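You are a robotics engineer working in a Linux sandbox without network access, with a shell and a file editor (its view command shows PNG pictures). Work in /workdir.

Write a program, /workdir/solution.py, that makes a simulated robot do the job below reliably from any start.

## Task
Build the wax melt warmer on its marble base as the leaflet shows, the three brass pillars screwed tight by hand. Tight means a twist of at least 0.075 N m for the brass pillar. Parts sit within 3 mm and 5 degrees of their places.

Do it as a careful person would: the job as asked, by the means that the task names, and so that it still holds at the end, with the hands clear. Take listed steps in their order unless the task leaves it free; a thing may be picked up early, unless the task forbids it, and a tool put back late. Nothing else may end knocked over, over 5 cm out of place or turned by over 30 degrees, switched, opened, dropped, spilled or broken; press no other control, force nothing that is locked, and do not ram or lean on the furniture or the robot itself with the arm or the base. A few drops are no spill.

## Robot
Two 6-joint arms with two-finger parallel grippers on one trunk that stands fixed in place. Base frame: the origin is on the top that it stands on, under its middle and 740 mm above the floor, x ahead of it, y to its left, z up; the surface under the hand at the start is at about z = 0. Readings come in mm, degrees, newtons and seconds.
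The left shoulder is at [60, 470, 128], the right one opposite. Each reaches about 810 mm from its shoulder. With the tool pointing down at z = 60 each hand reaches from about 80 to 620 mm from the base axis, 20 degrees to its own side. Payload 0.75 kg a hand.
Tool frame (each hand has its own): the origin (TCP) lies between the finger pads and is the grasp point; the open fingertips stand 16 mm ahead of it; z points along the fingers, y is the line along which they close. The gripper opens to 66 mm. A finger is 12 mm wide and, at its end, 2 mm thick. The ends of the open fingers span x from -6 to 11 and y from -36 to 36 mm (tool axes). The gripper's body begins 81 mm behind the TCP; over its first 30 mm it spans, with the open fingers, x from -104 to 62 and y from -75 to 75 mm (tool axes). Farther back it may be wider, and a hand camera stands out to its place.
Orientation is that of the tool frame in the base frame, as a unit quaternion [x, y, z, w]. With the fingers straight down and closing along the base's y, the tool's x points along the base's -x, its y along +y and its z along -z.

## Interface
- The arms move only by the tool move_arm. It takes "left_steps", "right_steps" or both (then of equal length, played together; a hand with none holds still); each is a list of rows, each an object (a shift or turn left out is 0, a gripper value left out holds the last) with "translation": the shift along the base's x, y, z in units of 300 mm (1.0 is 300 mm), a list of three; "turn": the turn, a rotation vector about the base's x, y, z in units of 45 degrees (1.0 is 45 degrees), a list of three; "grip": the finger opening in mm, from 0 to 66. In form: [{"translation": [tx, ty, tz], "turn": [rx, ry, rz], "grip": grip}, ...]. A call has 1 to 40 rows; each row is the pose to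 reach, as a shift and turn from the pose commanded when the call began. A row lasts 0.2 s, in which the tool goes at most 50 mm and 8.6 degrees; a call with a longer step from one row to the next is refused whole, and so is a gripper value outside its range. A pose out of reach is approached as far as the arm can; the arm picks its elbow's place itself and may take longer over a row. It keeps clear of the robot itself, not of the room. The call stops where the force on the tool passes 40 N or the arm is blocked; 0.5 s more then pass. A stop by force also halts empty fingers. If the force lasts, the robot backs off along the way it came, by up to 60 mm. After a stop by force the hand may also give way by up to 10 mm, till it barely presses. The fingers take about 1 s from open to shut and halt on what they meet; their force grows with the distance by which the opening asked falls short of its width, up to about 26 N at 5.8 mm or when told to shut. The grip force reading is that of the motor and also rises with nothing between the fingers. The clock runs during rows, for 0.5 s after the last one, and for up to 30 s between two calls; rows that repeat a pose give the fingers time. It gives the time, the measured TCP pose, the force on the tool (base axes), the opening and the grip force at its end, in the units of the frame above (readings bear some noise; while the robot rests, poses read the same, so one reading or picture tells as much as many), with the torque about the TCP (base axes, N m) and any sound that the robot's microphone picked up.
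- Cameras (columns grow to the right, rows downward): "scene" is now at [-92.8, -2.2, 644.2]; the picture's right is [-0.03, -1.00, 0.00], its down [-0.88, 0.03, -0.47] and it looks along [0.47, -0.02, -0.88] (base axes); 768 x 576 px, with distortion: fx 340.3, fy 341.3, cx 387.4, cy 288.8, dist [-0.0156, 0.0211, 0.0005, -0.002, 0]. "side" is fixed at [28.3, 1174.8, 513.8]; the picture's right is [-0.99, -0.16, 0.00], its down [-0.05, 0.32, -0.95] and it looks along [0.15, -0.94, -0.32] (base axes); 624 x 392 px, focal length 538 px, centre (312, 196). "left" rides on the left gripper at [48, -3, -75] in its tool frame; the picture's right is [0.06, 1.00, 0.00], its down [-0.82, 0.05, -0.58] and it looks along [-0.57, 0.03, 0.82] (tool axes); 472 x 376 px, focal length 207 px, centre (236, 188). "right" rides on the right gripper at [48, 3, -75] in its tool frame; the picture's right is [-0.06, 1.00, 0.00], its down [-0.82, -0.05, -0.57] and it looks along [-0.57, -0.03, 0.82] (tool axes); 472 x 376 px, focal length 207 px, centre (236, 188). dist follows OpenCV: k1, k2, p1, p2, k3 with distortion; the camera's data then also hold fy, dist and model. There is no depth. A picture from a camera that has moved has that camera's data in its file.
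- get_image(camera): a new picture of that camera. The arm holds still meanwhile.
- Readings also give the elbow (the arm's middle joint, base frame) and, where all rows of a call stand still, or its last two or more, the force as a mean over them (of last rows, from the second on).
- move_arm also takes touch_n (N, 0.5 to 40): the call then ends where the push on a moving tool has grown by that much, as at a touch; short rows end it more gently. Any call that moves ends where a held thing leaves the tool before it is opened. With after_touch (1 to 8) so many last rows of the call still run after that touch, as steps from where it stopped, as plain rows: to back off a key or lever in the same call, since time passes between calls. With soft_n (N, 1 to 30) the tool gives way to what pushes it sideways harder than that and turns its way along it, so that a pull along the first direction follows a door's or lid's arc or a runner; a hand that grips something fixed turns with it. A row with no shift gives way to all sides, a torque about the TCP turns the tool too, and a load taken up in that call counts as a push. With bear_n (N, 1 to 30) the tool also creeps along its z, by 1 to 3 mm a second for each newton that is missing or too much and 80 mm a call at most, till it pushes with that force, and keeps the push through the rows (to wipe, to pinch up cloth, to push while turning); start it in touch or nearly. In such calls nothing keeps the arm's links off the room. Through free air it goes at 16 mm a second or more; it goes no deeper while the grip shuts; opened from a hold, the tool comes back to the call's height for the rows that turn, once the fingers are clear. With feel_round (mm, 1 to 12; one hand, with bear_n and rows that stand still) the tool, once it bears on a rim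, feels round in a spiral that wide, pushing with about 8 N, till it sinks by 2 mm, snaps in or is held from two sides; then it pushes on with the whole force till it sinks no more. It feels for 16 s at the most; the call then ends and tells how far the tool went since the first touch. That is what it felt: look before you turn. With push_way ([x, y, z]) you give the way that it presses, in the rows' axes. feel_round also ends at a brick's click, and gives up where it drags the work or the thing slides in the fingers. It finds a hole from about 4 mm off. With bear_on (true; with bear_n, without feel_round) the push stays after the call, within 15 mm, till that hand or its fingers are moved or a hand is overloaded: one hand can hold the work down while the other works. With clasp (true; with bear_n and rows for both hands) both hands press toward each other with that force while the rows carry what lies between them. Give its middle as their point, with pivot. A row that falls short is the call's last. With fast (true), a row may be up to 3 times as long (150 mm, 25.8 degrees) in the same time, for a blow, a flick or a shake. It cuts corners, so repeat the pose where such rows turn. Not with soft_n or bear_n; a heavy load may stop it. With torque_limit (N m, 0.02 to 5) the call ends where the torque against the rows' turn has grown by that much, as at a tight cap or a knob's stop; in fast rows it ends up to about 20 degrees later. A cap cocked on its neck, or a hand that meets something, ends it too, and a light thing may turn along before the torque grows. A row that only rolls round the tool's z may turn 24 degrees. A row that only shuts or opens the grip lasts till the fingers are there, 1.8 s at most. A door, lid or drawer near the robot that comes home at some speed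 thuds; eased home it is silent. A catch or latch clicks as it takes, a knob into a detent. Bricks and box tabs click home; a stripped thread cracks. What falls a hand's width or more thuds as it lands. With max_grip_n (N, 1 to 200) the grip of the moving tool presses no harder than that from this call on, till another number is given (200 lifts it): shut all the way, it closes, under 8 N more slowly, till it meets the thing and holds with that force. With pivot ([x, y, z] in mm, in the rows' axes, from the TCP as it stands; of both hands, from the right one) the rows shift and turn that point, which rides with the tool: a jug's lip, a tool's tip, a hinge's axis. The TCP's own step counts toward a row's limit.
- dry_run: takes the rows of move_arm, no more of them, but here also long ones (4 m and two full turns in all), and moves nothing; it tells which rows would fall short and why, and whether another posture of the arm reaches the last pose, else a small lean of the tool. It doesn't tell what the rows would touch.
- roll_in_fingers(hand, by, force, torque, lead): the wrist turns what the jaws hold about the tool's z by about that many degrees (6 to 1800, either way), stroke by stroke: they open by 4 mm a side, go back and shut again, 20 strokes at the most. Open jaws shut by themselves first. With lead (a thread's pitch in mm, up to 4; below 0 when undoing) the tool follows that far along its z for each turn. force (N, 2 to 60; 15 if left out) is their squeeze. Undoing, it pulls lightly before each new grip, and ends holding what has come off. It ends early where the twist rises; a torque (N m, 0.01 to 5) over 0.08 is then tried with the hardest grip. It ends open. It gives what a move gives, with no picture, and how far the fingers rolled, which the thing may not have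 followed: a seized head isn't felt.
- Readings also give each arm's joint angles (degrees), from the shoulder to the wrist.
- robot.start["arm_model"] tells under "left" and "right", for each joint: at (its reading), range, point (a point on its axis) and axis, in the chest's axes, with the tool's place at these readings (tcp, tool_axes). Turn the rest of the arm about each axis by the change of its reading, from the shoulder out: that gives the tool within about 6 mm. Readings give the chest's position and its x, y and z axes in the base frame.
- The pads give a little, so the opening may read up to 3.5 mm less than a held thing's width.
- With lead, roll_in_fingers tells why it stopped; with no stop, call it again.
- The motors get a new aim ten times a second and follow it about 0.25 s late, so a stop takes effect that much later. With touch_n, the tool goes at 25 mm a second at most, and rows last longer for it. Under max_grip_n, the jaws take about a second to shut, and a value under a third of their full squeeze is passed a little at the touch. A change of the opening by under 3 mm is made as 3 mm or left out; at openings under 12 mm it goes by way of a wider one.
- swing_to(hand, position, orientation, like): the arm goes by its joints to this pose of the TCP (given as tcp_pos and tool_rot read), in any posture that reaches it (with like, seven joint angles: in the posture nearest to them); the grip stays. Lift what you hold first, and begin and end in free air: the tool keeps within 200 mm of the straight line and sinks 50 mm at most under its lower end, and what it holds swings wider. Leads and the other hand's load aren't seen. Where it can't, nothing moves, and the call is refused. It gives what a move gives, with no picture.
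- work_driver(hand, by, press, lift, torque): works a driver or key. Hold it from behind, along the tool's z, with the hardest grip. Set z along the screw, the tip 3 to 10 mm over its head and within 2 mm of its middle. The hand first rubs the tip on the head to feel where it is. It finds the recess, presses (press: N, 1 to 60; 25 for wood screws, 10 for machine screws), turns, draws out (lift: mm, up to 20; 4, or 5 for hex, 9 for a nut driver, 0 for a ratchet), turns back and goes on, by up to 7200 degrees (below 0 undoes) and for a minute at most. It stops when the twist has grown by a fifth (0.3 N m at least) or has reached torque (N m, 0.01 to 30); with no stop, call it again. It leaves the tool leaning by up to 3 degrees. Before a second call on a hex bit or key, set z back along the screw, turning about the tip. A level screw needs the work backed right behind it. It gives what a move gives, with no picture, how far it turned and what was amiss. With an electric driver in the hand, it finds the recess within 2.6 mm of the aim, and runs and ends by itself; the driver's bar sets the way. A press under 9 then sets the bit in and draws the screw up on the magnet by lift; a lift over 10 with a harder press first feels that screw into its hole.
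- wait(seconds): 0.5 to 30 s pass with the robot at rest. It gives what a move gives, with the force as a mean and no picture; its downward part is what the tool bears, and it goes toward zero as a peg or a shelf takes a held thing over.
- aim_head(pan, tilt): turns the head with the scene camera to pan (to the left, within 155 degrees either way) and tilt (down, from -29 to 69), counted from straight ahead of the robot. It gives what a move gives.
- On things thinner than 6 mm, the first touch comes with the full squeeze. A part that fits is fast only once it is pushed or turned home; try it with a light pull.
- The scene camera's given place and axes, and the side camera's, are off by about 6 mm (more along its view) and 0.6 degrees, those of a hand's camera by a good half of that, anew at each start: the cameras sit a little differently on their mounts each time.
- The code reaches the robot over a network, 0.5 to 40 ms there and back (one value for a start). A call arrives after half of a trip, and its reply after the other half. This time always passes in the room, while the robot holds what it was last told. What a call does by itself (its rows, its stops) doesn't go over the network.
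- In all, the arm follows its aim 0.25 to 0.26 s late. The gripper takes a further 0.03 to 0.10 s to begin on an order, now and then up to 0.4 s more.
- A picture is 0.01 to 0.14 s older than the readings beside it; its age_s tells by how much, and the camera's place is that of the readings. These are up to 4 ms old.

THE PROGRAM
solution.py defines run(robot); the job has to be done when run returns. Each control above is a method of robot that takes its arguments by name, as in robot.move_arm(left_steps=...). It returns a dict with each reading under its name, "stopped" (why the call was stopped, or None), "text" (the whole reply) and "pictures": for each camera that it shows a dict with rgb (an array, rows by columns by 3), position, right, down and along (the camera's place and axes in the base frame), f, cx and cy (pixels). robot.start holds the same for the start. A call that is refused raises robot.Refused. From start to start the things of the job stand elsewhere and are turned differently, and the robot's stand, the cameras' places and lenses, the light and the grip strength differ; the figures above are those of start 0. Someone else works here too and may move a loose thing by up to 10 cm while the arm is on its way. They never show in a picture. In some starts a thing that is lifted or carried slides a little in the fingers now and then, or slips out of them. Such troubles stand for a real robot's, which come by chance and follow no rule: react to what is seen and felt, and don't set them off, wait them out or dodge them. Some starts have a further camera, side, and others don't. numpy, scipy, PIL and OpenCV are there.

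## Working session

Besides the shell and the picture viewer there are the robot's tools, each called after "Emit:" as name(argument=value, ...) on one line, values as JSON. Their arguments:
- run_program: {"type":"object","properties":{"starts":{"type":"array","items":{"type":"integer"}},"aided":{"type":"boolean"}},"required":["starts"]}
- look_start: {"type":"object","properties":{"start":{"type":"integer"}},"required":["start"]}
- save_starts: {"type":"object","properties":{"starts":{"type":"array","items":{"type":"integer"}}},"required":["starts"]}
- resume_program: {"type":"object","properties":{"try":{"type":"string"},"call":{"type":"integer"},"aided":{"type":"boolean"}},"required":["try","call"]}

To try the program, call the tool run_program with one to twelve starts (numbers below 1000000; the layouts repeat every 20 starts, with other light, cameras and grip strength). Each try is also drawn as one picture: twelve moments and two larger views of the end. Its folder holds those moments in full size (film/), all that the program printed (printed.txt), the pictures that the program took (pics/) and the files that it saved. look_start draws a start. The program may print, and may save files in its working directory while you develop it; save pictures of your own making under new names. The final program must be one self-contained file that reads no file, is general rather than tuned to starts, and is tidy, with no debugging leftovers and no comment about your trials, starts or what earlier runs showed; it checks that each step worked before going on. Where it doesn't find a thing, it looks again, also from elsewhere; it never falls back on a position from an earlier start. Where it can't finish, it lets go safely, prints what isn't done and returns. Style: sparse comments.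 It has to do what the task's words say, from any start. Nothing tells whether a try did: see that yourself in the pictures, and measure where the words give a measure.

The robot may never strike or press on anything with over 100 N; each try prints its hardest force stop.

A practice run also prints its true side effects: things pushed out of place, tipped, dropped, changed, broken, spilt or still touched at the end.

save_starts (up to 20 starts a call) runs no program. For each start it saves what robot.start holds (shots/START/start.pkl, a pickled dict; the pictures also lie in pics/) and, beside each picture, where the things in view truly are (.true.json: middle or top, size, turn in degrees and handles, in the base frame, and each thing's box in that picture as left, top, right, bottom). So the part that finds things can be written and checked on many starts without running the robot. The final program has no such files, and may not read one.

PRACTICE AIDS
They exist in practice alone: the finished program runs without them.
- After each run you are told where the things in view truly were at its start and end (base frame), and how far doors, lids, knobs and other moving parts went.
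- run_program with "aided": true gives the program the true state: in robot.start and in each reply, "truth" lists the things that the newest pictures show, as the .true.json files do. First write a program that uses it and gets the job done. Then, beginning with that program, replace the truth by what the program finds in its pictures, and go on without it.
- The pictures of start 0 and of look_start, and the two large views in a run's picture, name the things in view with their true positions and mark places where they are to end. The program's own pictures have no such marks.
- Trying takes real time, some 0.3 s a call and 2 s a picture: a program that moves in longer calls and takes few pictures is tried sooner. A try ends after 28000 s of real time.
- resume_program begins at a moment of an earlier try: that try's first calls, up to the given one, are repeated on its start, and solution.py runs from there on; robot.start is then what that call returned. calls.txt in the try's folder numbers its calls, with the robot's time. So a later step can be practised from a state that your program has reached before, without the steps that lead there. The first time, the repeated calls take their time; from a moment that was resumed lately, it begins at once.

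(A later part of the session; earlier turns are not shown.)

```bash
cd /workdir && cat src/a_kin.py src/b_vision.py
```

```text
import copy
import itertools
from contextlib import suppress
from operator import itemgetter

import cv2
import numpy as np
from scipy.ndimage import map_coordinates
from scipy.optimize import least_squares
from scipy.spatial import ConvexHull
from scipy.spatial.transform import Rotation

# Lengths are in mm, angles in degrees, poses are 4x4 matrices in the robot's base frame.

UP = np.array([0.0, 0.0, 1.0])
DOWN = np.diag([-1.0, 1.0, -1.0])
UPPER, FORE, HAND, CRANK = 305.85, 300.0, 199.7, 11.23
REACH, INWARD = 599.0, 75.0
norm = np.linalg.norm
score_of = itemgetter(0)


def rot(v):
    return cv2.Rodrigues(np.radians(np.array(v, float)))[0]


def rotvec(R):
    v = np.array([R[2, 1] - R[1, 2], R[0, 2] - R[2, 0], R[1, 0] - R[0, 1]]) / 2
    if np.trace(R) < -0.9:
        return Rotation.from_matrix(R).as_rotvec(degrees=True)
    return v * heading([(np.trace(R) - 1) / 2, norm(v)]) / max(norm(v), 1e-15)


def rz(a):
    return rot([0, 0, a])


def ry(a):
    return rot([0, a, 0])


def pose(R, p):
    T = np.eye(4)
    T[:3, :3], T[:3, 3] = R, p
    return T


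def flat(x, y, z=0.0, yaw=0.0):
    return pose(rz(yaw), [x, y, z])


def inv(T):
    return pose(T[:3, :3].T, -T[:3, :3].T @ T[:3, 3])


def apply(T, P):
    return np.asarray(P, float) @ T[:3, :3].T + T[:3, 3]


def gap(A, B):
    """Shift and turn, in base axes, that take pose A to pose B."""
    return np.r_[B[:3, 3] - A[:3, 3], rotvec(B[:3, :3] @ A[:3, :3].T)]


def nudge(T, d):
    return pose(rot(d[3:6]) @ T[:3, :3], T[:3, 3] + d[:3])


def raised(T, dz):
    return flat(0, 0, dz) @ T


def wrap(a, period=360.0):
    return (a + period / 2) % period - period / 2


def heading(v):
    return np.degrees(np.arctan2(v[1], v[0]))


def lean(T):
    return np.degrees(np.arccos(min(1.0, abs(T[2, 2]))))


def fk(shoulder, q):
    A = rz(q[0])
    p = shoulder + A @ ry(q[1] + CRANK)[:, 2] * UPPER
    A = A @ ry(q[1] + q[2])
    p = p + A[:, 2] * FORE
    A = A @ rz(q[3]) @ ry(q[4]) @ rz(q[5])
    return pose(A, p + A[:, 2] * HAND)


def stretch(shoulder, T):
    return norm(T[:3, 3] - T[:3, 2] * HAND - shoulder)


def ik(shoulder, T):
    w = T[:3, 3] - T[:3, 2] * HAND - shoulder
    bend = np.arccos(np.clip((w @ w - UPPER ** 2 - FORE ** 2) / (2 * UPPER * FORE), -1, 0.98))
    lift = heading([UPPER + FORE * np.cos(bend), FORE * np.sin(bend)])
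    q0, q1, q2 = heading(w), heading([w[2], norm(w[:2])]) - lift - CRANK, np.degrees(bend) + CRANK
    W = (rz(q0) @ ry(q1 + q2)).T @ T[:3, :3]
    return np.array([q0, q1, q2, heading(W[:, 2]), heading([W[2, 2], norm(W[:2, 2])]), heading([-W[2, 0], W[2, 1]])])


def jacobian(shoulder, q):
    T = fk(shoulder, q)
    return np.array([gap(T, fk(shoulder, q + d)) for d in np.eye(6) * 0.02]).T / 0.02


# ---- Vision: outlines of known shapes are fitted to colour edges ----

# Weights of red, green and blue (each over the brightness) and of the log brightness.
TINTS = dict(brass=(0, 1, -1, 0), marble=(0, -1, 1, 0), teal=(-1, 1.3, -0.3, 0), red=(1, -1, 0, 0),
             purple=(0.3, -1, 0.7, 0), amber=(1, -1.6, 0.6, 0.1), wood=(1, -1, 0, -0.4),
             black=(0, 0, 0, -0.6), white=(-0.5, -0.7, 1.2, 0), china=(-0.5, -0.7, 1.2, 0.3),
             any=(-0.5, -0.7, 1.2, 0.5))


class View:
    def __init__(self, picture, T=None):
        self.rgb = np.asarray(picture["rgb"])
        self.f = np.array([picture["f"], picture.get("fy", picture["f"])])
        self.c = np.array([picture["cx"], picture["cy"]]) - 0.5
        if picture.get("dist") is not None:
            K = np.array([[self.f[0], 0, self.c[0]], [0, self.f[1], self.c[1]], [0, 0, 1]])
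            self.rgb = cv2.undistort(self.rgb, K, np.array(picture["dist"], float))
        axes = np.array([picture["right"], picture["down"], picture["along"]]).T
        self.T = pose(rot(rotvec(axes)), picture["position"]) if T is None else T
        self.solids = []
        self.maps = {}

    def tint(self, name, blur=0.0):
        """How much each pixel has of a tint. The tint "hole" is its difference from what lies around it."""
        if (name, blur) not in self.maps:
            x = cv2.GaussianBlur(self.rgb.astype(np.float32), (0, 0), 0.6)
            if blur:
                m = cv2.GaussianBlur(self.tint(name), (0, 0), blur)
            elif name == "hole":
                d = np.log((x + 12) / (cv2.medianBlur(self.rgb, 31) + np.float32(12)))
                m = np.minimum(np.hypot(d.mean(2), 2 * (d[..., 0] - d[..., 2])), 0.35)
            else:
                y = x.mean(2) + 12
                m = x @ np.float32(TINTS[name][:3]) / y + np.log(y) * TINTS[name][3]
            self.maps[name, blur] = m
        return self.maps[name, blur]

    def relief(self, P):
        """How sharply the brightness changes at these points."""
        logs = np.log(cv2.GaussianBlur(self.rgb.astype(np.float32), (0, 0), 0.8).mean(2) + 12)
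        return sample(np.hypot(*np.gradient(logs)) ** 0.5, self.pixels(P))

    def pixels(self, P):
        C = apply(inv(self.T), P)
        return C[..., :2] / np.maximum(C[..., 2:], 1) * self.f + self.c

    def framed(self, uv):
        return ((uv > 3) & (uv < np.array(self.rgb.shape[1::-1]) - 4)).all(-1)

    def hidden(self, P, solids, tint=None):
        """Which points lie behind one of these (piece, pose) pairs, or before one of this tint."""
        out = np.zeros(len(P), bool)
        clear = 1 - 2.5 / norm(P - self.T[:3, 3], axis=1)
        for piece, T in solids:
            W = inv(T)
            eye = apply(W, self.T[:3, 3])
            rate = (apply(W, P) - eye) @ piece.planes[:, :3].T
            t = (piece.halo - piece.planes @ np.r_[eye, 1]) / np.where(rate == 0, 1e-9, rate)
            enter = np.where(rate < 0, t, 0).max(1)
            out |= enter < np.minimum(np.where(rate >= 0, t, 9).min(1), 9 if tint and piece.tint == tint else clear)
        return out


class Piece:
    """The convex hull of some points. Its outline counts in a range of heights, and where it lies within another's."""

    def __init__(self, points, tint=None, sign=1, solid=True, heights=(-1e9, 1e9), within=None, halo=0.5):
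        self.P, self.tint, self.sign, self.within, self.halo = points, tint, sign, within, halo
        self.heights = np.array(heights)
        self.planes = np.unique(ConvexHull(points).equations.round(4), axis=0) if solid else None

    def at(self, T):
        piece = copy.copy(self)
        piece.P, piece.heights = apply(T, self.P), self.heights + T[2, 3]
        piece.within = None if self.within is None else apply(T, self.within)
        piece.planes = None if self.planes is None else self.planes @ inv(T)
        return piece


def lathe(*profile, at=(0, 0), n=48):
    a = np.arange(n) * 2 * np.pi / n
    unit = np.c_[np.cos(a), np.sin(a)] * (1 + (np.pi / n) ** 2 / 3)
    return np.vstack([np.c_[unit * r + at, np.full(n, z)] for r, z in profile])


def box(xs, ys, zs):
    return np.array([[x, y, z] for x in xs for y in ys for z in zs], float)


def as_balls(points, radius=0.0):
    return np.c_[points, np.full(len(points), radius)]


def solids(model, T):
    return [(piece, T) for piece in model if piece.planes is not None]


def sample(image, uv):
    return map_coordinates(image, uv.reshape(-1, 2).T[::-1], order=1, mode="nearest").reshape(uv.shape[:-1])


def silhouette(view, P):
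    uv = view.pixels(P)
    k = cv2.convexHull(uv.astype(np.float32), returnPoints=False)[:, 0]
    side = np.roll(uv[k], -1, 0) - uv[k]
    length = norm(side, axis=1) + 1e-9
    return k, uv[k], length, side[:, ::-1] * [1, -1] / length[:, None]


def outline(view, model, T, spacing=3.0, masked=True):
    """For each piece: points of its visible outline (in the thing's frame) and their normals in the picture."""
    out = []
    for piece in model:
        if not piece.tint:
            continue
        world = apply(T, piece.P)
        k, _, length, normal = silhouette(view, world)
        ends = np.r_[0, np.cumsum(length)]
        along = np.arange(spacing / 2, ends[-1], max(spacing, ends[-1] / 800))
        i = np.searchsorted(ends, along) - 1
        depth = np.maximum(apply(inv(view.T), world[k])[:, 2], 1)
        a = (along - ends[i]) / length[i]
        a = (a * depth[i] / (a * depth[i] + (1 - a) * np.roll(depth, -1)[i]))[:, None]
        P = piece.P[k[i]] * (1 - a) + piece.P[np.roll(k, -1)[i]] * a
        world = apply(T, P)
        uv = view.pixels(world)
        ok = (P[:, 2] > piece.heights[0]) & (P[:, 2] < piece.heights[1])
        others = [s for s in solids(model, T) if s[0] is not piece] + (view.solids if masked else [])
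        ok[ok] = ~view.hidden(world[ok], others, piece.planes is not None and piece.tint)
        if masked:
            ok &= view.framed(uv)
        if piece.within is not None:
            _, corner, _, out_of = silhouette(view, apply(T, piece.within))
            ok &= (uv @ out_of.T - (corner * out_of).sum(1)).max(1) < 0
        if ok.any():
            out.append((piece, P[ok], normal[i[ok]] * piece.sign))
    return out


def edges(view, tint, uv, normal, reach):
    """Offset along each normal, and strength, of the nearest fall in this tint within each point's reach."""
    t = np.arange(-np.ceil(reach.max()) - 1.5, np.ceil(reach.max()) + 1.6, 0.5)
    line = uv[:, None] + t[:, None] * normal[:, None]
    across = (normal[:, ::-1] * [1, -1])[:, None]
    profile = sum(sample(view.tint(tint), line + s * across) for s in (-1, 0, 1)) / 3
    fall = profile[:, :-4] - profile[:, 4:]
    before, here, after, t = fall[:, :-2], fall[:, 1:-1], fall[:, 2:], t[3:-3]
    far = abs(t) / reach[:, None]
    peaks = np.where((here >= before) & (here > after) & (far <= 1), np.maximum(here, 0), 0)
    best = np.arange(len(uv)), np.argmax(np.sqrt(peaks) * (1 - 0.5 * far ** 2), 1)
    a, b, c = before[best], here[best], after[best]
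    return t[best[1]] + 0.25 * np.clip((a - c) / np.minimum(a - 2 * b + c, -1e-6), -1, 1), peaks[best]


def match(view, model, T, shifts, blur, count):
    """How well the outline lies on edges, for each shift of T. Starting from a high count favours long outlines."""
    total = np.zeros(len(shifts))
    for piece, P, normal in outline(view, model, T, 5, masked=False):
        uv = view.pixels(apply(T, P) + shifts[:, None])
        m = view.tint(piece.tint, blur)
        fall = sample(m, uv - normal * blur) - sample(m, uv + normal * blur)
        fall = abs(fall) if piece.tint == "any" else fall
        total += (np.maximum(fall / (abs(fall) + 0.08), -0.4) * view.framed(uv)).sum(1)
        count += len(P)
    return total / count


def best_match(views, model, poses, shifts, blur, count=1):
    """The best score among all shifts of these poses, and where it is reached."""
    scores = np.array([np.mean([match(view, model, T, shifts, blur, count) for view in views], 0) for T in poses])
    i, k = np.unravel_index(scores.argmax(), scores.shape)
    return scores[i, k], flat(*shifts[k]) @ poses[i]


def grid(radius, step, heights=(0,)):
    g = np.arange(-round(radius / step), round(radius / step) + 1) * step
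    return np.array([[x, y, z] for x in g for y in g for z in heights if np.hypot(x, y) <= radius + step / 2])


def search(view, model, T, radius, step, yaws=(0,), blur=1.5):
    return best_match([view], model, [nudge(T, [0, 0, 0, 0, 0, yaw]) for yaw in yaws], grid(radius, step), blur)


def fit(view, model, T, sigma, reaches=(6, 4, 3, 2, 2), frame=None):
    """Refine a pose whose doubt in a frame is sigma. Gives it, the share of the outline that matches, and the count."""
    x, prior = np.zeros(7), np.diag(np.r_[sigma, 0.3] ** -2.0)
    frame = T if frame is None else frame
    local = inv(frame) @ T

    def moved(x):
        return frame @ pose(rot(x[3:6]), x[:3]) @ local

    for widest in reaches:
        parts = outline(view, model, moved(x))
        if not parts:
            return T, 0.0, 0
        P, normal = (np.concatenate([part[i] for part in parts]) for i in (1, 2))
        tints = np.concatenate([[piece.tint] * len(points) for piece, points, _ in parts])

        def across(x):
            return (view.pixels(apply(moved(x), P)) * normal).sum(1) + x[6]

        J = np.array([across(x + d) - across(x) for d in np.eye(7) * 0.02]).T / 0.02
        doubt = norm(J[:, :6] * sigma, axis=1)
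        reach = np.maximum(2, widest * doubt / doubt.max())
        uv, offset, strength = view.pixels(apply(moved(x), P)), np.zeros(len(P)), np.zeros(len(P))
        for tint in set(tints):
            k = tints == tint
            offset[k], strength[k] = edges(view, tint, uv[k], normal[k], reach[k])
        target = across(x) - x[6] + offset
        for tolerance in (0.5, 0.35, 0.25):
            miss = across(x) - target
            weight = np.clip(strength / 0.1, 0, 1) * (strength > 0.03) / (1 + (miss / (tolerance * reach)) ** 2) ** 2
            x = x - np.linalg.solve(J.T @ (J * weight[:, None]) + prior, J.T @ (weight * miss) + prior @ x)
    good = (strength > 0.03) & (abs(across(x) - target) < 1.2)
    return moved(x), good.mean(), good.sum()
```

```bash
cd /workdir && cat src/c_models.py src/d_arm.py
```

```text
# ---- The things, each with its origin in the middle of its underside ----

DECK, SLOT_R, STUD_R = 18.0, 39.0, 56.0
THIRDS = (0, 120, 240)
HOLES, SLOTS = ([flat(0, y, z) for y in (-50, 0, 50)] for z in (6, 10))
STUDS = [flat(0, 0, 0, a) @ flat(STUD_R, 0, DECK + 3) for a in THIRDS]
CHANNELS = [flat(0, 0, 0, a + 60) @ flat(SLOT_R, 0, DECK, 90) for a in THIRDS]
STUD_DEPTH, CHANNEL_DEPTH, HOLE_DEPTH, SLOT_DEPTH = 7.0, 12.0, 16.0, 14.0
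SCREW_GRIP = 59.0


def rim(r, z, tint, sign=1, at=(0, 0), n=48):
    return Piece(lathe((r, z), at=at, n=n), tint, sign, solid=False)


def sector(r0, r1, z0, z1, angle):
    section = box((r0, r1 / np.cos(np.radians(15))), [0], (z0, z1))
    return np.vstack([section @ rz(angle + a).T for a in (-15, 15)])


BASE = ([Piece(box((SLOT_R - 4.5, SLOT_R + 4.5), (-37, 37), (DECK, 30)) @ rz(a + 60).T, "brass") for a in THIRDS]
        + [Piece(lathe((26.75, DECK), (26.75, 23.2)), "brass", halo=-1.5),
           Piece(lathe((70, 0), (70, DECK - 1.3), (68.7, DECK)), "marble", halo=-1.5),
           Piece(lathe((24.6, 23.2)), "brass", -1, False, within=lathe((23.6, DECK)))])
HOLDER = [rim(22.5, 26, "teal"), Piece(lathe((23, 0), (23, 25.5)), halo=0.2)]
LIGHT = [rim(17.9, 16, "red"), Piece(lathe((19, 0), (19, 16)), halo=0.2)]
PILLAR = [Piece(lathe((6.5, 0), (6.5, 95), n=24), "brass", halo=1.0), Piece(lathe((3, 95), (3, 101), (1, 105), n=8))]
CROWN = lathe(*[(r, z) for z in range(86, 105) for r in (1, 2.5, 4, 5.5) if r < 3 or z < 96], n=10)
PANE = [Piece(box((-33.7, 33.7), (-1.5, 1.5), (0, 76)), "amber")]
PANE_CORNERS = np.array([[x + d * step, y, z] for x, z, step in ((-33.7, 76, -1.2), (33.7, 76, 0.6), (33.7, 0, 1.2))
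                         for d in (-3, -1.5, -0.6, 0.6, 1.5, 3) for y in (-3.3, -0.5, 0.5, 3.3)])
PANE_FACE = [Piece(PANE[0].P, "amber", heights=(16, 80))]
LEANING_PANE = [Piece(PANE[0].P, halo=2.0)]
PIN_HOLES = [rim(3.9, 5.8, "hole", 1, rz(a)[:2, 0] * STUD_R, 16) for a in THIRDS]
SECTORS = [Piece(sector(25.5, r, 0, z, a), halo=0) for r, z in ((67, 5), (27, 16.5)) for a in range(0, 360, 30)]
PLATE = [Piece(lathe((67.3, 0), (67.3, 5)), "black", solid=False), rim(24.85, 16.5, "white", -1)] + PIN_HOLES + SECTORS
DISH = [rim(30, 22.4, "china"), Piece(lathe((24, 0), (30, 6.5), (30, 22)), halo=-0.5)]
WAX = [Piece(lathe((15.5, 0), (16.6, 17.6), (9, 20)), "purple")]
COLLAR = Piece(lathe((27.75, 5), (27.75, 16.5)), "any", halo=-3, heights=(6, 20))
# The round things as they show from any side, for when they have fallen.
BODIES = dict(holder=[Piece(lathe((23, 0), (23, 26)), "teal", halo=1), rim(19.3, 26, "black")],
              light=[Piece(LIGHT[1].P, "white", halo=0.2), LIGHT[0], rim(19, 0, "any"), rim(19, 16, "any")],
              dish=[Piece(DISH[1].P, "china", halo=-0.5), DISH[0], rim(27, 22.4, "black"), rim(24, 0, "china")],
              plate=PLATE[:2] + SECTORS[:12] + [COLLAR], wax=WAX)
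BLOCK = [Piece(box((-20.7, 20.7), (-74.8, 74.8), (0, 22)), "wood", halo=-1)]
STAND = ([Piece(box((-45, 45), (-75, 75), (0, 10)), "wood", halo=-1)]
         + [Piece(box((-40, 40), (-6, 6), (0, SLOT_DEPTH)), halo=0).at(slot) for slot in SLOTS])
LEAFLET = [Piece(np.array([[x, y, z] for y in (-210, 210) for x, z in ((0, 0), (193, 265), (196, 263), (4, 0))]),
                 "white", heights=(-1, 70))]
FINGER = np.array([[17.09, 21.69, -31.04], [7.7, 0.66, 15.85], [-1.62, -0.07, 13.88], [-22.1, 5.66, -42.42],
                   [19, 45, -50], [19, 45, -66], [-30, 8, -66], [-30, 45, -66]])
ROBOT = ([Piece(lathe((105, 0), (105, 20), at=(60, y), n=12)) for y in (-470, 470)]
         + [Piece(lathe((70, 0), (70, 150), at=(60, y), n=12)) for y in (-470, 470)]
         + [Piece(np.vstack([lathe((50, 0), (50, 80), n=12), lathe((25, 640), at=(-150, 0), n=12)]))])


def fingers(opening):
    return [Piece((FINGER + [0, opening / 2, 0]) * [1, side, 1], halo=1.0) for side in (1, -1)]


def finger_edges(opening):
    return [Piece(piece.P[:4], "black", solid=False, heights=(-25, 20)) for piece in fingers(opening)]


def hand_balls(opening):
    """Balls (x, y, z, radius) that cover the hand, in the tool frame."""
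    finger = [(2, 2, 11, 5), (2, 5, 0, 8), (7, 11, -20, 9), (-9, 9, -20, 9), (10, 20, -45, 12), (-14, 18, -45, 12),
              (8, 28, -70, 14), (-14, 28, -70, 14)]
    balls = [(x, side * (y + opening / 2), z, r) for x, y, z, r in finger for side in (1, -1)]
    balls += [(x, y, -98, 18) for x in (-15, 15) for y in (-50, -25, 0, 25, 50)]
    return np.array(balls + [(48, 0, -78, 14), (-88, 10, -110, 19), (-88, -10, -110, 19), (-55, 0, -125, 22),
                             (0, 0, -145, 45), (0, 0, -200, 45)], float)


class Thing:
    """A thing that stands on the table, sits on another thing or is held by an arm."""

    def __init__(self, name, model, colour, size, period=None, width=0.0, grip=0.0, force=200):
        self.name, self.model, self.colour, self.size, self.period = name, model, np.array(colour), size, period
        self.width, self.grip, self.force = width, grip, force
        self.height = max(piece.P[:, 2].max() for piece in model)
        self.parent, self.local, self.children = None, np.eye(4), []
        self.body, self.lost, self.fell, self.likely, self.not_at = None, False, False, [], []
        self.misses, self.turned, self.crown, self.grasp = 0, 0.0, None, None

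    @property
    def T(self):
        return self.parent.T @ self.local if self.parent else self.local

    def upright(self):
        """The pose, stood upright about the point where the thing is gripped."""
        return flat(*(apply(self.T, UP * self.grip) - UP * self.grip), heading(self.T[:, 0]))

    def put(self, T, parent=None):
        if self.parent:
            self.parent.children.remove(self)
        if parent:
            parent.children.append(self)
        self.parent, self.local = parent, inv(parent.T) @ T if parent else T

    def hull(self):
        axis = np.outer(range(0, int(self.height), 15), UP)
        return np.vstack([piece.P[::1 + len(piece.P) // 24] for piece in self.model] + [axis])

    def family(self):
        return [self] + [thing for child in self.children for thing in child.family()]

    def assembly(self):
        pieces = list(self.model)
        for child in self.children:
            model = LEANING_PANE if self.model is BASE and child.model is PANE else child.assembly()
            pieces += [piece.at(child.local) for piece in model]
        return pieces

    def root(self):
        return self.parent.root() if isinstance(self.parent, Thing) else self

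    def yaws(self, step):
        return np.arange(0, self.period, step) if self.period else [0]


# ---- Arms ----

MOUNTS = dict(left=pose(rot([-28.08, -26.47, 83.62]), [47.75, -2.9, -75.21]),
              right=pose(rot([-26.84, -28.56, 90.19]), [48.01, 3.11, -75.19]))


class Trouble(Exception):
    """Something went wrong that may be put right."""


class Failure(Exception):
    """The job cannot go on."""


class Arm:
    """An arm whose joint offsets and camera mount are measured, and whose joint friction is fed forward."""

    def __init__(self, robot, side):
        self.robot, self.side = robot, side
        self.sign = 1 if side == "left" else -1
        self.shoulder = np.array([60.0, 470.0 * self.sign, 128.0])
        self.offset, self.mount, self.finger_mount = np.zeros(6), MOUNTS[side], MOUNTS[side]
        self.width = np.array([0.3, 1.1, 0.72, 0.15, 0.24, 0.25])
        self.bias, self.way = np.zeros(6), np.zeros(6)
        self.children, self.stops = [], []
        self.parked, self.adrift, self.shut = False, True, False
        self.read(robot.start)
        self.command = self.q + self.band(self.q)[0]
        self.find_mount(robot.start["pictures"][side])

    def read(self, reply):
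        q = np.array(reply[self.side + "_joint angles"])[[0, 1, 3, 4, 5, 6]]
        q = q * ([-1, 1, 1, -1, 1, -1] if self.side == "left" else 1)
        J = jacobian(self.shoulder, q)[:3]
        miss = reply[self.side + "_tcp_pos"] - fk(self.shoulder, q)[:3, 3]
        self.q = q + J.T @ np.linalg.solve(J @ J.T + np.eye(3), miss)
        self.opening = reply[self.side + "_opening"]
        self.reply = reply

    @property
    def T(self):
        return fk(self.shoulder, self.q + self.offset)

    def azimuth(self, p):
        return heading(p[:2] - self.shoulder[:2])

    def aim(self, p, yaw=0.0, tilt=0.0):
        """The tool at p, turned by yaw from the arm's own direction and tilted to point away from the shoulder."""
        return pose(rz(self.azimuth(p)) @ ry(-tilt) @ rz(yaw) @ DOWN, p)

    def reaches(self, T, margin=0.0):
        q = ik(self.shoulder, T)
        return (stretch(self.shoulder, T) < REACH - margin and self.inward(q) < INWARD and -95 < q[1] < 66
                and q[2] < 165 and abs(q[3]) < 100 and 10 < q[4] < 121 and abs(q[5]) < 160)

    def inward(self, q):
        return (self.offset[0] - q[0]) * self.sign

    def holds(self, thing):
        return max(0.9, thing.width - 4.5) < self.opening < thing.width + 2.5

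    def eased(self, T, pivot=None):
        """T, tilted about a point as far as it takes to reach it."""
        pivot = T[:3, 3] if pivot is None else pivot
        for _ in range(60):
            q = ik(self.shoulder, T)
            far, across = stretch(self.shoulder, T) > REACH or q[4] > 121, self.inward(q) > INWARD
            if not (far or across):
                break
            R = rot(rz(self.azimuth(pivot)) @ [-self.sign * int(across), -int(far), 0])
            T = pose(R, pivot - R @ pivot) @ T
        return T

    def polar(self, T):
        """Radius, azimuth and height of the tool, then its tilt (two numbers) and roll in the arm's plane."""
        p, a = T[:3, 3], self.azimuth(T[:3, 3])
        R = rz(-a) @ T[:3, :3] @ DOWN
        swing = np.cross(UP, R[:, 2])
        swing *= heading([R[2, 2], norm(swing)]) / max(norm(swing), 1e-12)
        return np.r_[norm(p[:2] - self.shoulder[:2]), a, p[2], swing[:2], heading((rot(-swing) @ R)[:, 0])]

    def between(self, start, goal, shares):
        a, b = self.polar(start), self.polar(goal)
        return [flat(*self.shoulder[:2], z, azimuth) @ pose(rot([*tilt, 0]) @ rz(roll) @ DOWN, [radius, 0, 0])
                for radius, azimuth, z, *tilt, roll in a + np.outer(shares, b - a)]

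    def path(self, start, goal, speed):
        length = max(norm(goal[:3, 3] - start[:3, 3]), norm((self.polar(goal) - self.polar(start))[3:]) * 3.5)
        n = int(max(2, np.ceil(length / speed * 7.5), min(6, np.sqrt(length) * 1.3)))
        t = np.arange(1, n + 1) / n
        return self.between(start, goal, t * t * (3 - 2 * t))

    def band(self, q):
        """Middle and half width of each joint's dead band between command and rest."""
        load = np.sin(np.radians(q[1] + CRANK)) + 0.55 * np.sin(np.radians(q[1] + q[2]))
        return self.bias + [0, -1.1 * load, 0, 0, 0, 0], self.width * [1, 0.9 + abs(load), 1, 1, 1, 1] / 2

    def anchor(self):
        """Give an absolute pose, so that the commanded one is known exactly from here on."""
        self.bias, self.adrift = np.zeros(6), False
        self.command = self.q + self.band(self.q)[0]
        T, like = fk(self.shoulder, self.command), self.reply[self.side + "_joint angles"]
        turn = Rotation.from_matrix(T[:3, :3]).as_quat()
        with suppress(self.robot.Refused):
            self.read(self.robot.swing_to(hand=self.side, position=list(T[:3, 3]), orientation=list(turn), like=like))

    def send(self, commands, hold=2, grip=None, **options):
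        """Play joint commands as rows. False if they end at the torque limit; any other stop is trouble."""
        chain = [self.command]
        for b in commands:
            a = chain[-1]
            step = gap(fk(self.shoulder, a), fk(self.shoulder, b))
            only_rolls = (a[:5] == b[:5]).all()
            n = 1 + int(abs(b[5] - a[5]) / 23 if only_rolls else max(norm(step[:3]) / 45, norm(step[3:]) / 7.5))
            chain += [a + (b - a) * (i + 1) / n for i in range(n - 1)] + [b]
        chain += chain[-1:] * hold
        while len(chain) > 1:
            steps = [gap(fk(self.shoulder, chain[0]), fk(self.shoulder, q)) for q in chain[1:41]]
            n = next((i for i, d in enumerate(steps) if norm(d[3:]) > 155), len(steps))
            rows = [dict(translation=list(d[:3] / 300), turn=list(d[3:] / 45)) for d in steps[:n]]
            if grip is not None:
                rows[0]["grip"], self.shut = float(grip), grip == 0
            lead = chain[0] - self.q
            self.read(self.robot.move_arm(**{self.side + "_steps": rows}, **options))
            chain, why = chain[n:], self.reply["stopped"] or "out of reach" * ("out of reach" in self.reply["text"])
            self.command = self.q + lead if why else chain[0]
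            self.adrift |= bool(why)
            if why and "torque grew" in why:
                return False
            if why:
                raise Trouble(why)
        return True

    def move(self, *goals, speed=150, **options):
        return self.follow([T for a, b in zip((self.T, *goals), goals) for T in self.path(a, b, speed)], **options)

    def follow(self, poses, free=True, **options):
        """Go through these poses, each joint led by its dead band; in free air, learn where the bands lie."""
        aim, way, self.parked = self.q.copy(), self.way.copy(), False
        middle, half = self.band(aim)
        slack, run, commands = np.clip(self.command - aim - middle, -half, half), np.zeros(6), []
        for T in poses:
            q = ik(self.shoulder, T) - self.offset
            middle, half = self.band(q)
            go, sense = abs(q - aim) > 0.04, np.sign(q - aim)
            run[go & (sense != way)] = 0
            run[go] += abs(q - aim)[go]
            way[go], aim[go] = sense[go], q[go]
            slack = np.where(go, way * half, slack)
            commands.append(aim + middle + slack)
        self.way = way
        done = self.send(commands, **options)
        if free:
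            middle, half = self.band(self.q)
            lead, slid = self.command - middle - self.q, (run > 0) & (run - (aim - self.q) * way > 0.06)
            miss = lead - np.where(slid, way * half, np.clip(lead, -half, half))
            self.bias = self.bias + miss - 0.55 * np.clip(miss, -0.4, 0.4)
        return done

    def roll(self, angle, step=22.0, **options):
        angles = np.linspace(self.command[5], angle, int(abs(angle - self.command[5]) / step) + 2)[1:]
        return self.send([np.r_[self.command[:5], a] for a in angles], hold=0, **options)

    def relax(self, press, **options):
        """Command the middle of the dead bands, so that shaking leaves the arm where it is; press leans it downward."""
        middle, half = self.band(self.q)
        self.send([self.q + middle + half * [0, press, 0, 0, 0, 0]], **options)

    def settle(self, goal, point, tolerance, tries=3):
        """Correct until a point that rides with the tool is that close, sideways, to where the goal puts it."""
        local = apply(inv(goal), point)
        for _ in range(tries):
            miss = apply(self.T, local) - point
            if norm(miss[:2]) < tolerance and abs(miss[2]) < 2 + tolerance and norm(gap(self.T, goal)[3:]) < 1.5:
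                break
            self.move(goal, speed=40)

    def grip(self, opening, force=200):
        for again in range(6):
            before = self.opening
            self.send([self.command], hold=0, grip=opening, max_grip_n=force)
            if abs(self.opening - opening) < 0.8 or (again and abs(self.opening - before) < 0.4):
                break

    def look(self):
        view = View(self.robot.get_image(camera=self.side)["pictures"][self.side], self.T @ self.mount)
        view.solids = solids(fingers(self.opening), self.T)
        return view

    def find_mount(self, picture):
        """The open fingers in the hand's picture tell where its camera sits."""
        view, model = View(picture, self.mount), finger_edges(self.opening)
        _, T = max((search(view, model, flat(0, 0, z), 8, 1, blur=3) for z in range(-8, 9, 2)), key=score_of)
        T, share, _ = fit(view, model, T, [4, 4, 4, 0.4, 0.4, 0.4], (8, 6, 4, 3, 2, 2))
        if share > 0.4:
            self.mount = self.finger_mount = inv(T) @ self.mount


def calibrate(arms, sightings):
    """Fit joint offsets and mounts to (arm, joint angles, base as seen). Gives the base and the worst miss."""
    doubt = np.tile([1.2, 1.5, 2, 2.5, 2.5, 2.5, 0.5, 0.5, 0.5, 0.25, 0.25, 0.25], len(arms))

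    def misses(x):
        base, own = flat(x[-3], x[-2], 0, x[-1]), dict(zip(arms, x[:-3].reshape(-1, 12)))
        gaps = [gap(base, fk(arm.shoulder, q + own[arm][:6]) @ nudge(arm.finger_mount, own[arm][6:]) @ seen)
                for arm, q, seen in sightings]
        return np.r_[np.divide(gaps, [0.5, 0.5, 0.8, 0.4, 0.4, 0.25]).ravel(), x[:-3] / doubt]

    arm, q, seen = sightings[0]
    first = fk(arm.shoulder, q) @ arm.mount @ seen
    x = least_squares(misses, np.r_[0 * doubt, first[:2, 3], heading(first[:, 0])], loss="soft_l1", f_scale=2).x
    for arm, own in zip(arms, x[:-3].reshape(-1, 12)):
        arm.offset, arm.mount = own[:6], nudge(arm.finger_mount, own[6:])
    return flat(x[-3], x[-2], 0, x[-1]), abs(misses(x)).max()
```

```bash
cd /workdir && cat src/e_scene.py && sed -n 1,330p src/f_job.py
```

```text
# ---- The table as the head camera sees it ----

CELL = 3.0
TABLE = np.stack(np.meshgrid(np.arange(0, 690, CELL), np.arange(-752, 752, CELL), [0.0], indexing="ij"), -1)[:, :, 0]
WORKPLACE = (TABLE[..., 0] >= 60) & (abs(TABLE[..., 1]) <= 560)


def find_leaflet(view):
    _, T = max((search(view, LEAFLET, flat(520, y), 150, 5, range(-16, 17, 4), blur=2.5) for y in (-100, 50, 200)),
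               key=score_of)
    return fit(view, LEAFLET, T, [10, 10, 0.1, 0.01, 0.01, 4])[0]


def open_table(view):
    """The cells of the table that no known thing covers in this picture."""
    covered = np.zeros(view.rgb.shape[:2], np.uint8)
    for piece, T in view.solids:
        cv2.fillConvexPoly(covered, silhouette(view, apply(T, piece.P))[1].round().astype(np.int32), 1)
    uv = view.pixels(TABLE)
    return view.framed(uv) & (sample(cv2.dilate(covered, np.ones((5, 5))).astype(np.float32), uv) == 0)


def table_colours(view, free):
    """Log brightness, red over green and green over blue of each cell, against the bare table's."""
    logs = np.log(cv2.GaussianBlur(view.rgb.astype(np.float32), (0, 0), 0.7) + 12)
    r, g, b = (sample(logs[..., c], view.pixels(TABLE)) for c in range(3))
    colours = np.stack([(r + g + b) / 3, r - g, g - b], -1)
    return colours - np.median(colours[free & WORKPLACE], 0)


def blobs(marks, size):
    """The strongest patches of about this radius among the table's cells, as (strength, point)."""
    marks, width = marks.astype(np.float32), size / CELL
    spots = cv2.GaussianBlur(marks, (0, 0), 0.6 * width) - cv2.GaussianBlur(marks, (0, 0), 1.5 * width)
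    peaks = (spots == cv2.dilate(spots, np.ones((13, 13)))) & (spots > max(0.03, 0.25 * spots.max()))
    return sorted(zip(spots[peaks], TABLE[peaks]), key=score_of, reverse=True)[:4]


def arrivals(view, before, size):
    """Spots where something that is not the bare table has come since the picture before."""
    free = open_table(view)
    now, then = (table_colours(v, free) * [1, 2, 2] for v in (view, before))
    change = np.minimum(norm(now - then, axis=-1), norm(now, axis=-1))
    return [spot for strength, spot in blobs(np.clip(change / 0.2 - 0.3, 0, 1), size) if strength > 0.1]


def coloured(view, colour):
    """How nearly each open cell of the workplace has this colour."""
    free = open_table(view) & WORKPLACE
    off = (table_colours(view, free) - colour) / ([0.25, 0.05, 0.05] + np.abs(colour) * [0, 0.25, 0.15])
    return np.exp(-(off ** 2).sum(-1) / 2) * free


def nearer(view, spot, z):
    """The point at this height that the camera sees in front of a spot on the table."""
    return spot + (view.T[:3, 3] - spot) * z / view.T[2, 3]


def find_tubes(view):
    """Room for the next job's tubes, 60 to 100 high, whose walls mirror the table so that only their mouths show."""
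    return [Piece(np.vstack([lathe((26, 0), (26, z), at=nearer(view, spot, z)[:2], n=12) for z in (60, 100)]))
            for strength, spot in blobs(coloured(view, (-0.65, -0.08, -0.15)), 20) if strength > 0.15]


def find_on_table(view, thing):
    """The best match for a thing among the spots that have its colour and size, with its score."""
    model, best = thing.assembly(), (0.0, None)
    for strength, spot in blobs(coloured(view, thing.colour), thing.size):
        T = flat(*nearer(view, spot, min(thing.height, 18))[:2])
        T = search(view, model, T, 57 if thing.period else 18, 3, thing.yaws(6))[1]
        T = fit(view, model, T, [4, 4, 0.1, 0.01, 0.01, 4 if thing.period else 0.01], (3, 2, 2))[0]
        score = search(view, model, T, 0, 1, blur=1.0)[0] * min(1.0, strength / 0.25) ** 0.5
        score *= 0.5 ** sum(norm(T[:2, 3] - p) < 30 for p in thing.not_at)
        best = max(best, (score, T), key=score_of)
    return best


def locate(views, thing, points, room):
    """The best (score, pose) for a round thing that rests, in any attitude, near one of these points."""
    middle, hull = flat(0, 0, thing.height / 2), thing.hull()

    def spun(T, turn):
        return T @ middle @ pose(rot(turn), [0, 0, 0]) @ inv(middle)

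    def rated(poses, shifts, blur):
        score, T = best_match(views, thing.body, poses, shifts, blur, 30)
        lowest = apply(T, hull)[:, 2].min()
        support = min(lowest, room.clearance(T, as_balls(hull)))
        return score - (0.03 if lowest < 5 else 0.008) * max(0, abs(support) - 2 * blur), T

    def attitudes(point, tilts, count):
        return [pose(rz(a) @ ry(tilt), point) @ inv(middle) for tilt in tilts
                for a in np.linspace(0, 360, max(1, round(count * np.sin(np.radians(tilt)))), endpoint=False)]

    def refined(found, stages):
        for keep, turn, step, blur in stages:
            spins, shifts = box({-turn, 0, turn}, {-turn, 0, turn}, [0]), grid(2 * step, step, np.arange(-2, 3) * step)
            kept = sorted(found, key=score_of)[-keep:]
            found = [rated([spun(T, spin) for spin in spins], shifts, blur) for _, T in kept]
        return max(found, key=score_of)

    def way_up(T):
        return sum(best_match([view], thing.body, [T], grid(2, 0.5) @ view.T[:3, :3].T, 1.0, 60)[0] for view in views)

    lying = [raised(T, -apply(T, hull)[:, 2].min()) for T in attitudes(points[0], (0, 90, 180), 36)]
    score, T = refined([rated([T], grid(27, 3), 2) for T in lying], [(4, 0, 1, 1.2)])
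    if room.clearance(np.eye(4), as_balls(points)) < thing.size + 10:
        centre = points.mean(0)
        shifts = np.vstack([point - centre + grid(16, 4, (-4, 0, 4)) for point in points])
        shifts = np.unique(np.round(shifts / 4), axis=0) * 4
        perched = refined([rated([T], shifts, 2.5) for T in attitudes(centre, range(0, 181, 30), 12)],
                          [(12, 10, 2, 2), (5, 6, 1.5, 1.5), (2, 3, 1, 1.2)])
        score, T = perched if perched[0] > score + 0.02 else (score, T)
    return score, max(T, spun(T, [0, 180, 0]), key=way_up)


def make_things():
    wood, white = (-0.75, 0.19, 0.14), (0.08, -0.08, -0.18)
    things = dict(base=Thing("marble base", BASE, white, 70, 120),
                  stand=Thing("pane stand", STAND, wood, 50, 180),
                  block=Thing("pillar block", BLOCK, wood, 25, 180),
                  plate=Thing("top plate", PLATE, (-0.96, -0.1, -0.24), 68, 120, width=55.5, grip=23),
                  holder=Thing("teal holder", HOLDER, (-0.45, -0.62, -0.23), 23, width=46, grip=26),
                  light=Thing("night light", LIGHT, (-0.45, 0.75, -0.11), 18, width=38, grip=24.5, force=10),
                  dish=Thing("melt dish", DISH, white, 30, width=60, grip=25),
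                  wax=Thing("wax melt", WAX, (-0.2, 0.21, -0.73), 17, width=33, grip=26.5, force=10))
    for name, body in BODIES.items():
        things[name].body = body
    for hole, slot in zip(HOLES, SLOTS):
        Thing("brass pillar", PILLAR, (-0.4, 0.2, 0.6), 8, width=14, grip=75).put(hole, things["block"])
        Thing("amber pane", PANE, (-0.6, 0.47, 0.45), 30, 180, width=3, grip=62).put(slot, things["stand"])
    return things


# ---- The job ----

TRACKING = (3, 3, 3, 0.6, 0.6, 2)
PADS = (2.4, 0, 10)


class Room:
    """Distances from balls to groups of convex pieces. The first group is the robot, which keeps an extra margin."""

    def __init__(self, groups):
        planes = [piece.planes @ inv(T) for group in groups for piece, T in group]
        self.planes, self.margins = np.vstack(planes), np.eye(len(groups))[0] * 15
        self.pieces, self.groups = (np.cumsum([0] + [len(p) for p in parts[:-1]]) for parts in (planes, groups))

    def gaps(self, T, balls):
        to_planes = apply(T, balls[:, :3]) @ self.planes[:, :3].T + self.planes[:, 3]
        to_pieces = np.maximum.reduceat(to_planes, self.pieces, axis=1) - balls[:, 3:]
        return np.minimum.reduceat(to_pieces.min(0), self.groups) - self.margins

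    def clearance(self, T, balls):
        return self.gaps(T, balls).min()


def level(T):
    return flat(T[0, 3], T[1, 3], 0, heading(T[:, 0]))


def grasp_of(height, direction, tilt, pads=PADS):
    """The tool in a thing's frame."""
    R = rz(direction) @ ry(-tilt) @ DOWN
    return pose(R, UP * (height - 10 + 0.08 * abs(tilt)) - R @ pads)


def turns(seat, step):
    return [seat @ flat(0, 0, 0, a) for a in range(0, 360, step)]


def vacant(parent, seats):
    return [seat for seat in seats if all(norm(gap(seat, thing.local)[:2]) > 10 for thing in parent.children)]


def crown_shift(view, pillar, across):
    """How far along its axis a pillar's top must be moved to look as it did when it was gripped."""
    shifts = np.array([[z, y] for z in np.arange(-17, 4, 0.25) for y in np.arange(-1.5, 1.6, 0.5)])
    reliefs = view.relief(apply(pillar.T, CROWN) + (shifts @ [pillar.T[:3, 2], across])[:, None])
    likeness = np.corrcoef(pillar.crown, reliefs)[0, 1:]
    return shifts[likeness.argmax(), 0] if likeness.max() > 0.5 else 0.0


def pane_slip(view, pane, pressed, others):
    """The pose, among those slid and turned between the pads, at which a held pane's visible corners show best."""
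    corners, pad = PANE_CORNERS * np.sign([pane.local[0, 0], 1, 1]), apply(inv(pane.local), PADS)
    shifts = np.array([[x, 0, z] for x in np.arange(-3, 3.1, 0.5) for z in np.arange(-17, 6, 0.5)])
    across = [[-0.45, 0.5, 0.5, -0.45], [0, 0.7, 0.7, 0], [-0.45, 0.5, 0.5, -0.45]]
    found, open_sight = [], view.hidden(apply(pane.T, corners[-24:]), others).mean() < 0.7
    for pitch in np.arange(-15, 15.1, 0.5):
        T = pane.T @ pose(ry(pitch), pad) @ flat(0, -pad[1], -pad[2])
        uv = view.pixels(apply(T, corners + shifts[:, None])).reshape(-1, 3, 2, 3, 4, 2)
        amber = sample(view.tint("amber"), uv).mean(3)
        fall = ((amber[:, :, 0] - amber[:, :, 1]) * across).sum(2)
        below_top = uv[:, 1, 1, 2, 0, 1] > uv[:, 2, 0, 0, 0, 1]  # else the top corner hides the bottom one
        fall[:, 2] *= open_sight & below_top
        score = (fall / (abs(fall) + 0.15)).sum(1) - 0.02 * shifts[:, 0] ** 2 - 0.008 * abs(shifts[:, 2])
        found.append((score.max() - (0.005 if pressed else 0.07) * abs(pitch), T @ flat(*shifts[score.argmax()])))
    return max(found, key=score_of)[1]


def pitched(pitch, shift):
    """A pane in its slot, turned about one bottom corner, which is shifted inward."""
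    side = np.sign(pitch)
    return pose(ry(pitch), [side * (33.7 - shift), 0, 0]) @ flat(-side * 33.7, 0)


def presses(thing, depth):
    """Heights to aim at in turn, each with the height under which the thing then counts as down."""
    if depth <= 2:
        return [(0, 2), (-2, 2.8), (-5, 3.5)]
    gentle = [(depth - 5, -9)] if thing.model is PILLAR else []
    return gentle + [(-3, 0.3 * depth), (-7, depth - 2.5 if thing.height < 30 else depth / 2)]


def open_width(thing):
    return min(66.0, thing.width + (10 if thing.model is WAX and thing.parent else 18))


class Job:
    def __init__(self, robot):
        self.robot = robot
        self.arms = [Arm(robot, "left"), Arm(robot, "right")]
        self.things = make_things()
        self.base = self.things["base"]
        self.all = [thing for root in self.things.values() for thing in root.family()]
        self.fixed, self.head_shift = solids(ROBOT, np.eye(4)), np.zeros(3)
        self.scenery, self.before = [], None

    # -- Looking --

    def groups(self, skip=()):
        there = [thing for thing in self.all if thing not in skip and not thing.root().lost and not thing.lost]
        return [self.fixed, self.scenery] + [solids(thing.model, thing.T) for thing in there]

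    def room(self, skip=()):
        return Room(self.groups(skip))

    def known(self, skip=()):
        return sum(self.groups(skip), [])

    def nearest(self, point):
        return min(self.arms, key=lambda arm: norm(arm.shoulder - point))

    def head_view(self):
        for arm in self.arms:
            self.park(arm)
        view = View(self.robot.get_image(camera="scene")["pictures"]["scene"])
        view.T[:3, 3] += self.head_shift
        return view

    def survey(self):
        """Find all things on the table with the head camera."""
        view = self.head_view()
        self.scenery = solids(LEAFLET, find_leaflet(view))
        for thing in self.things.values():
            thing.lost = True
        for thing in self.things.values():
            view.solids = self.known()
            score, T = find_on_table(view, thing)
            if score > 0.2:
                thing.lost = False
                thing.put(level(T))
        view.solids = self.known()
        self.scenery += solids(find_tubes(view), np.eye(4))

    def overviews(self, near):
        yield self.head_view()
        sweep = [np.array([x, y, 0]) for y in (0, 280, -280) for x in (220, 420)]
        for spot in [np.clip(near, [160, -400, 0], [500, 400, 0])] + sweep:
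            arm = self.nearest(spot)
            self.travel(arm, self.viewpoint(arm, spot, distance=200))
            yield arm.look()

    def find(self, thing):
        """Look for a lost thing in the seats near where it was, then on the table from several places."""
        last = thing.T
        if thing.body and self.before and (thing.fell or len(thing.not_at) > 2):
            return self.rescue(thing)
        for parent, seat in thing.likely:
            if parent and norm(gap(last, parent.T @ seat)[:2]) < 50:
                thing.put(parent.T @ seat, parent)
                self.seated(None, thing)
                if not thing.lost:
                    return
        thing.likely, best = [], (0.0, None)
        thing.put(level(last))
        for view in self.overviews(last[:3, 3]):
            view.solids = view.solids + self.known()
            best = max(best, find_on_table(view, thing), key=score_of)
            if best[0] > 0.45:
                break
        if best[0] < 0.15:
            raise Failure("the %s is not to be found" % thing.name)
        thing.lost = False
        thing.put(level(best[1]))

    def sight(self, view, thing, radius, sigma=(5, 5, 1, 0.4, 0.4, 3)):
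        """Look for a standing thing, with what is on it, near where it was; if it is there, note its pose."""
        own, model = view.solids, thing.assembly()
        view.solids = own + sum(self.groups(thing.family())[2:], [])
        last = thing.T if thing.parent else level(thing.T)
        sigma = np.multiply(sigma, [1, 1, 1, 1, 1, 1 if thing.period else 0.01])
        best = (0.55, None)
        for reach in sorted({min(radius, r) for r in (12, 25, 60)}):
            T = last
            if reach:
                _, T = search(view, model, T, reach, 2 + reach / 40, range(-8, 9, 4) if thing.period else [0], blur=2)
            T, share, count = fit(view, model, T, sigma, (10, 7, 5, 3, 2, 2))
            if reach and thing.model is PLATE:
                _, T = search(view, PIN_HOLES + SECTORS, T, 1, 1, range(-60, 60, 2))
                T, share, count = fit(view, model, T, sigma, (4, 3, 2, 2))
            if share > best[0] and count >= 20:
                best = (share + 0.02, T)
        view.solids = own
        if best[1] is not None:
            thing.put(best[1], thing.parent)
        return best[1] is not None

    def track(self, view, root, radius, sigma=TRACKING):
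        """Sight a thing that stands on the table; if it is gone, it is lost."""
        if not (self.sight(view, root, radius, sigma) or (radius < 45 and self.sight(view, root, 45))):
            root.lost = True
            root.not_at.append(root.T[:2, 3])
            raise Trouble("the %s is not where it was" % root.name)

    def in_hand(self, view, arm, pressed):
        """Measure how the held thing lies in the fingers, where it may have slid, or turned if it was pressed on."""
        thing, frame = arm.children[0], arm.T @ flat(0, 0, 8)
        if not arm.holds(thing):
            raise Trouble("the %s has left the fingers" % thing.name)

        def refit(sigma, drops=(0,)):
            best = (15, thing.T)
            for drop in drops:
                T, share, count = fit(view, thing.model, raised(thing.T, -drop), sigma, (12, 8, 5, 3, 2, 2), frame)
                if share > 0.35 and count > 1.05 * best[0]:
                    best = (count, T)
            thing.put(best[1], arm)

        swing = 0.3 if thing.model in (HOLDER, LIGHT, DISH) else 3 if pressed else 1.2
        if thing.model is PANE:
            thing.put(pane_slip(view, thing, pressed, self.known([thing])), arm)
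            refit([0.1, 0.5, 0.1, 0.4, 0.1, 0.4])
        elif thing.model is PILLAR:
            for _ in range(2):
                refit([0.15, 0.5, 0.1, 0.4, swing, 0.4])
                thing.local = thing.local @ flat(0, 0, crown_shift(view, thing, frame[:3, 1]))
        else:
            refit([1, 0.5, 2.5, 0.4, swing, 0.4], (0, 4, 9))
        if thing.model is PLATE:
            score, T = search(view, PIN_HOLES + SECTORS, thing.T, 0, 1, np.arange(-6, 6.1, 0.5))
            thing.put(T if score > 0.1 else thing.T, arm)

    def seated(self, arm, thing):
        """Look whether a thing sits where it was put, first from where this arm is.

        If it does not, note where it is or that it is lost."""
        seat, parent, middle = thing.local, thing.parent, flat(0, 0, thing.height / 2)
        for yaw in [None] * bool(arm) + [0, 70, -70]:
            if yaw is not None:
                arm = self.nearest(thing.T[:3, 3])
                self.travel(arm, self.viewpoint(arm, (thing.T @ middle)[:3, 3], yaw, distance=75))
            view, thing.lost, local = arm.look(), False, thing.local
            if parent:
                thing.put(thing.T)
                self.sight(view, parent.root(), 0 if yaw is None else 12, TRACKING)
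                thing.put(parent.T @ local, parent)
            if self.sight(view, thing, 0, (2, 2, 2, 2, 2, 2)) or self.sight(view, thing, 20, (4, 4, 5, 5, 5, 4)):
                off = gap(seat @ middle, thing.local @ middle)
                if thing.model is PANE and parent is self.base and abs(off[:3] @ seat[:3, 1]) < 4:
                    thing.local = seat
                    return self.plumb(arm, thing)
                good = norm(off[:2]) < (2.3 if thing.model is WAX else 4) and abs(off[2]) < 3.5 and norm(off[3:5]) < 4
                if not parent or (yaw is not None and not good):
                    return not parent
                if good:
                    thing.local = seat
                    return True
        thing.lost = True
        return False

    def plumb(self, arm, pane):
        """Look at a pane's face from over the base. If a corner rides on the end of its channel, note its pose."""
        point, seat = apply(pane.T, UP * 38), pane.local
        yaws = {a: wrap(heading(point - self.base.T[:3, 3]) - a.azimuth(point)) for a in self.arms}
        arm = arm if abs(yaws[arm]) < 135 else min(self.arms, key=lambda a: abs(yaws[a]))
        self.travel(arm, self.viewpoint(arm, point, np.clip(yaws[arm], -135, 135), 50, 75), grip=66)
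        view = arm.look()
        self.sight(view, self.base, 12, TRACKING)
        shifts = box(np.arange(-4, 4.1), np.arange(-2, 2.1), [0]) @ pane.T[:3, :3].T
        straight = best_match([view], PANE_FACE, [pane.T @ pitched(a, 0) for a in range(-2, 3)], shifts, 1.0)
        riding = best_match([view], PANE_FACE, [pane.T @ pitched(a, 8) for a in np.r_[-16:-7, 8:17]], shifts, 1.0)
        if riding[0] > straight[0] + 0.07:
            pane.put(riding[1], self.base)
        return pane.local is seat

    def viewpoint(self, arm, point, yaw=0.0, back=10.0, distance=120.0):
        """A free pose from which the hand's camera sees this point."""
        room, balls = self.room(arm.children), self.balls(arm)
        for distance in np.arange(distance, distance + 130, 15):
            T = arm.aim(point, yaw)
            T = arm.eased(T @ pose(np.eye(3), [back, 0, -distance]), point)
            if room.clearance(T, balls) > 20:
                break
        return T

    def calibrate(self):
        sightings, miss = [], np.inf
        for arm in self.arms:
            arm.offset, arm.mount = np.zeros(6), arm.finger_mount
        for arm in self.arms:
            count = 0
            for yaw, back, distance in ((0, 10, 170), (-80, 10, 130), (80, 10, 130), (0, 110, 130), (0, 0, 110)):
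                self.travel(arm, self.viewpoint(arm, apply(self.base.T, UP * DECK), yaw, back, distance))
                view, known = arm.look(), self.base.T
                if self.sight(view, self.base, 25 if count else 60, (20, 20, 20, 5, 5, 5)):
                    sightings.append((arm, arm.q, inv(view.T) @ self.base.T))
                    (known, miss), count = calibrate(self.arms, sightings), count + 1
                self.base.put(known)
            if count < 3 or miss > 6:
                raise Trouble("the hands' cameras could not be tuned on the base")

    # -- Moving about --

    def balls(self, arm, opening=None):
        balls = hand_balls(arm.opening if opening is None else opening)
        for thing in arm.children:
            balls = np.vstack([balls, as_balls(apply(thing.local, thing.hull()), 1)])
        return balls

    def lifted(self, arm, T, dz):
        """T raised; where that is out of reach, tilted about the lowest point of the hand or of what it holds."""
        T = raised(T, dz)
        return arm.eased(T, apply(T, arm.children[0].local[:3, 3] if arm.children else [0, 0, 16]))

    def travel(self, arm, goal, **options):
        for other in self.arms:
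            if other is not arm:
                self.park(other)
        self.cross(arm, goal, **options)

    def cross(self, arm, goal, **options):
        """Up, across at the least height that clears everything, and down."""
        if arm.adrift:
            arm.anchor()
        start, room = arm.T, self.room(arm.children)
        balls = self.balls(arm, max(arm.opening, options.get("grip", 0)))
        low = norm(gap(start, goal)[:2]) < 60 or (arm.children and not any(thing.lost for thing in self.all))
        routes = []
        for z in range(40 if low else 140, 340, 20):
            a, b = (self.lifted(arm, T, z - T[2, 3]) if z > T[2, 3] + 4 else T for T in (start, goal))
            legs = [(start, a), (b, goal)]
            worst = min(room.clearance(T, balls) for T in arm.between(a, b, np.linspace(0, 1, 25)))
            ends = min(room.clearance(T, balls) for leg in legs for T in arm.between(*leg, [0.25, 0.5, 0.75]))
            routes.append((min(worst, ends + 15), [T for T in (a, b) if T is not start and T is not goal]))
            if worst > 20:
                break
        arm.move(*max(routes, key=score_of)[1], goal, speed=130 if arm.children else 200, **options)

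    def park(self, arm):
        goal = arm.aim(arm.shoulder + [230, arm.sign * 20, 130])
```

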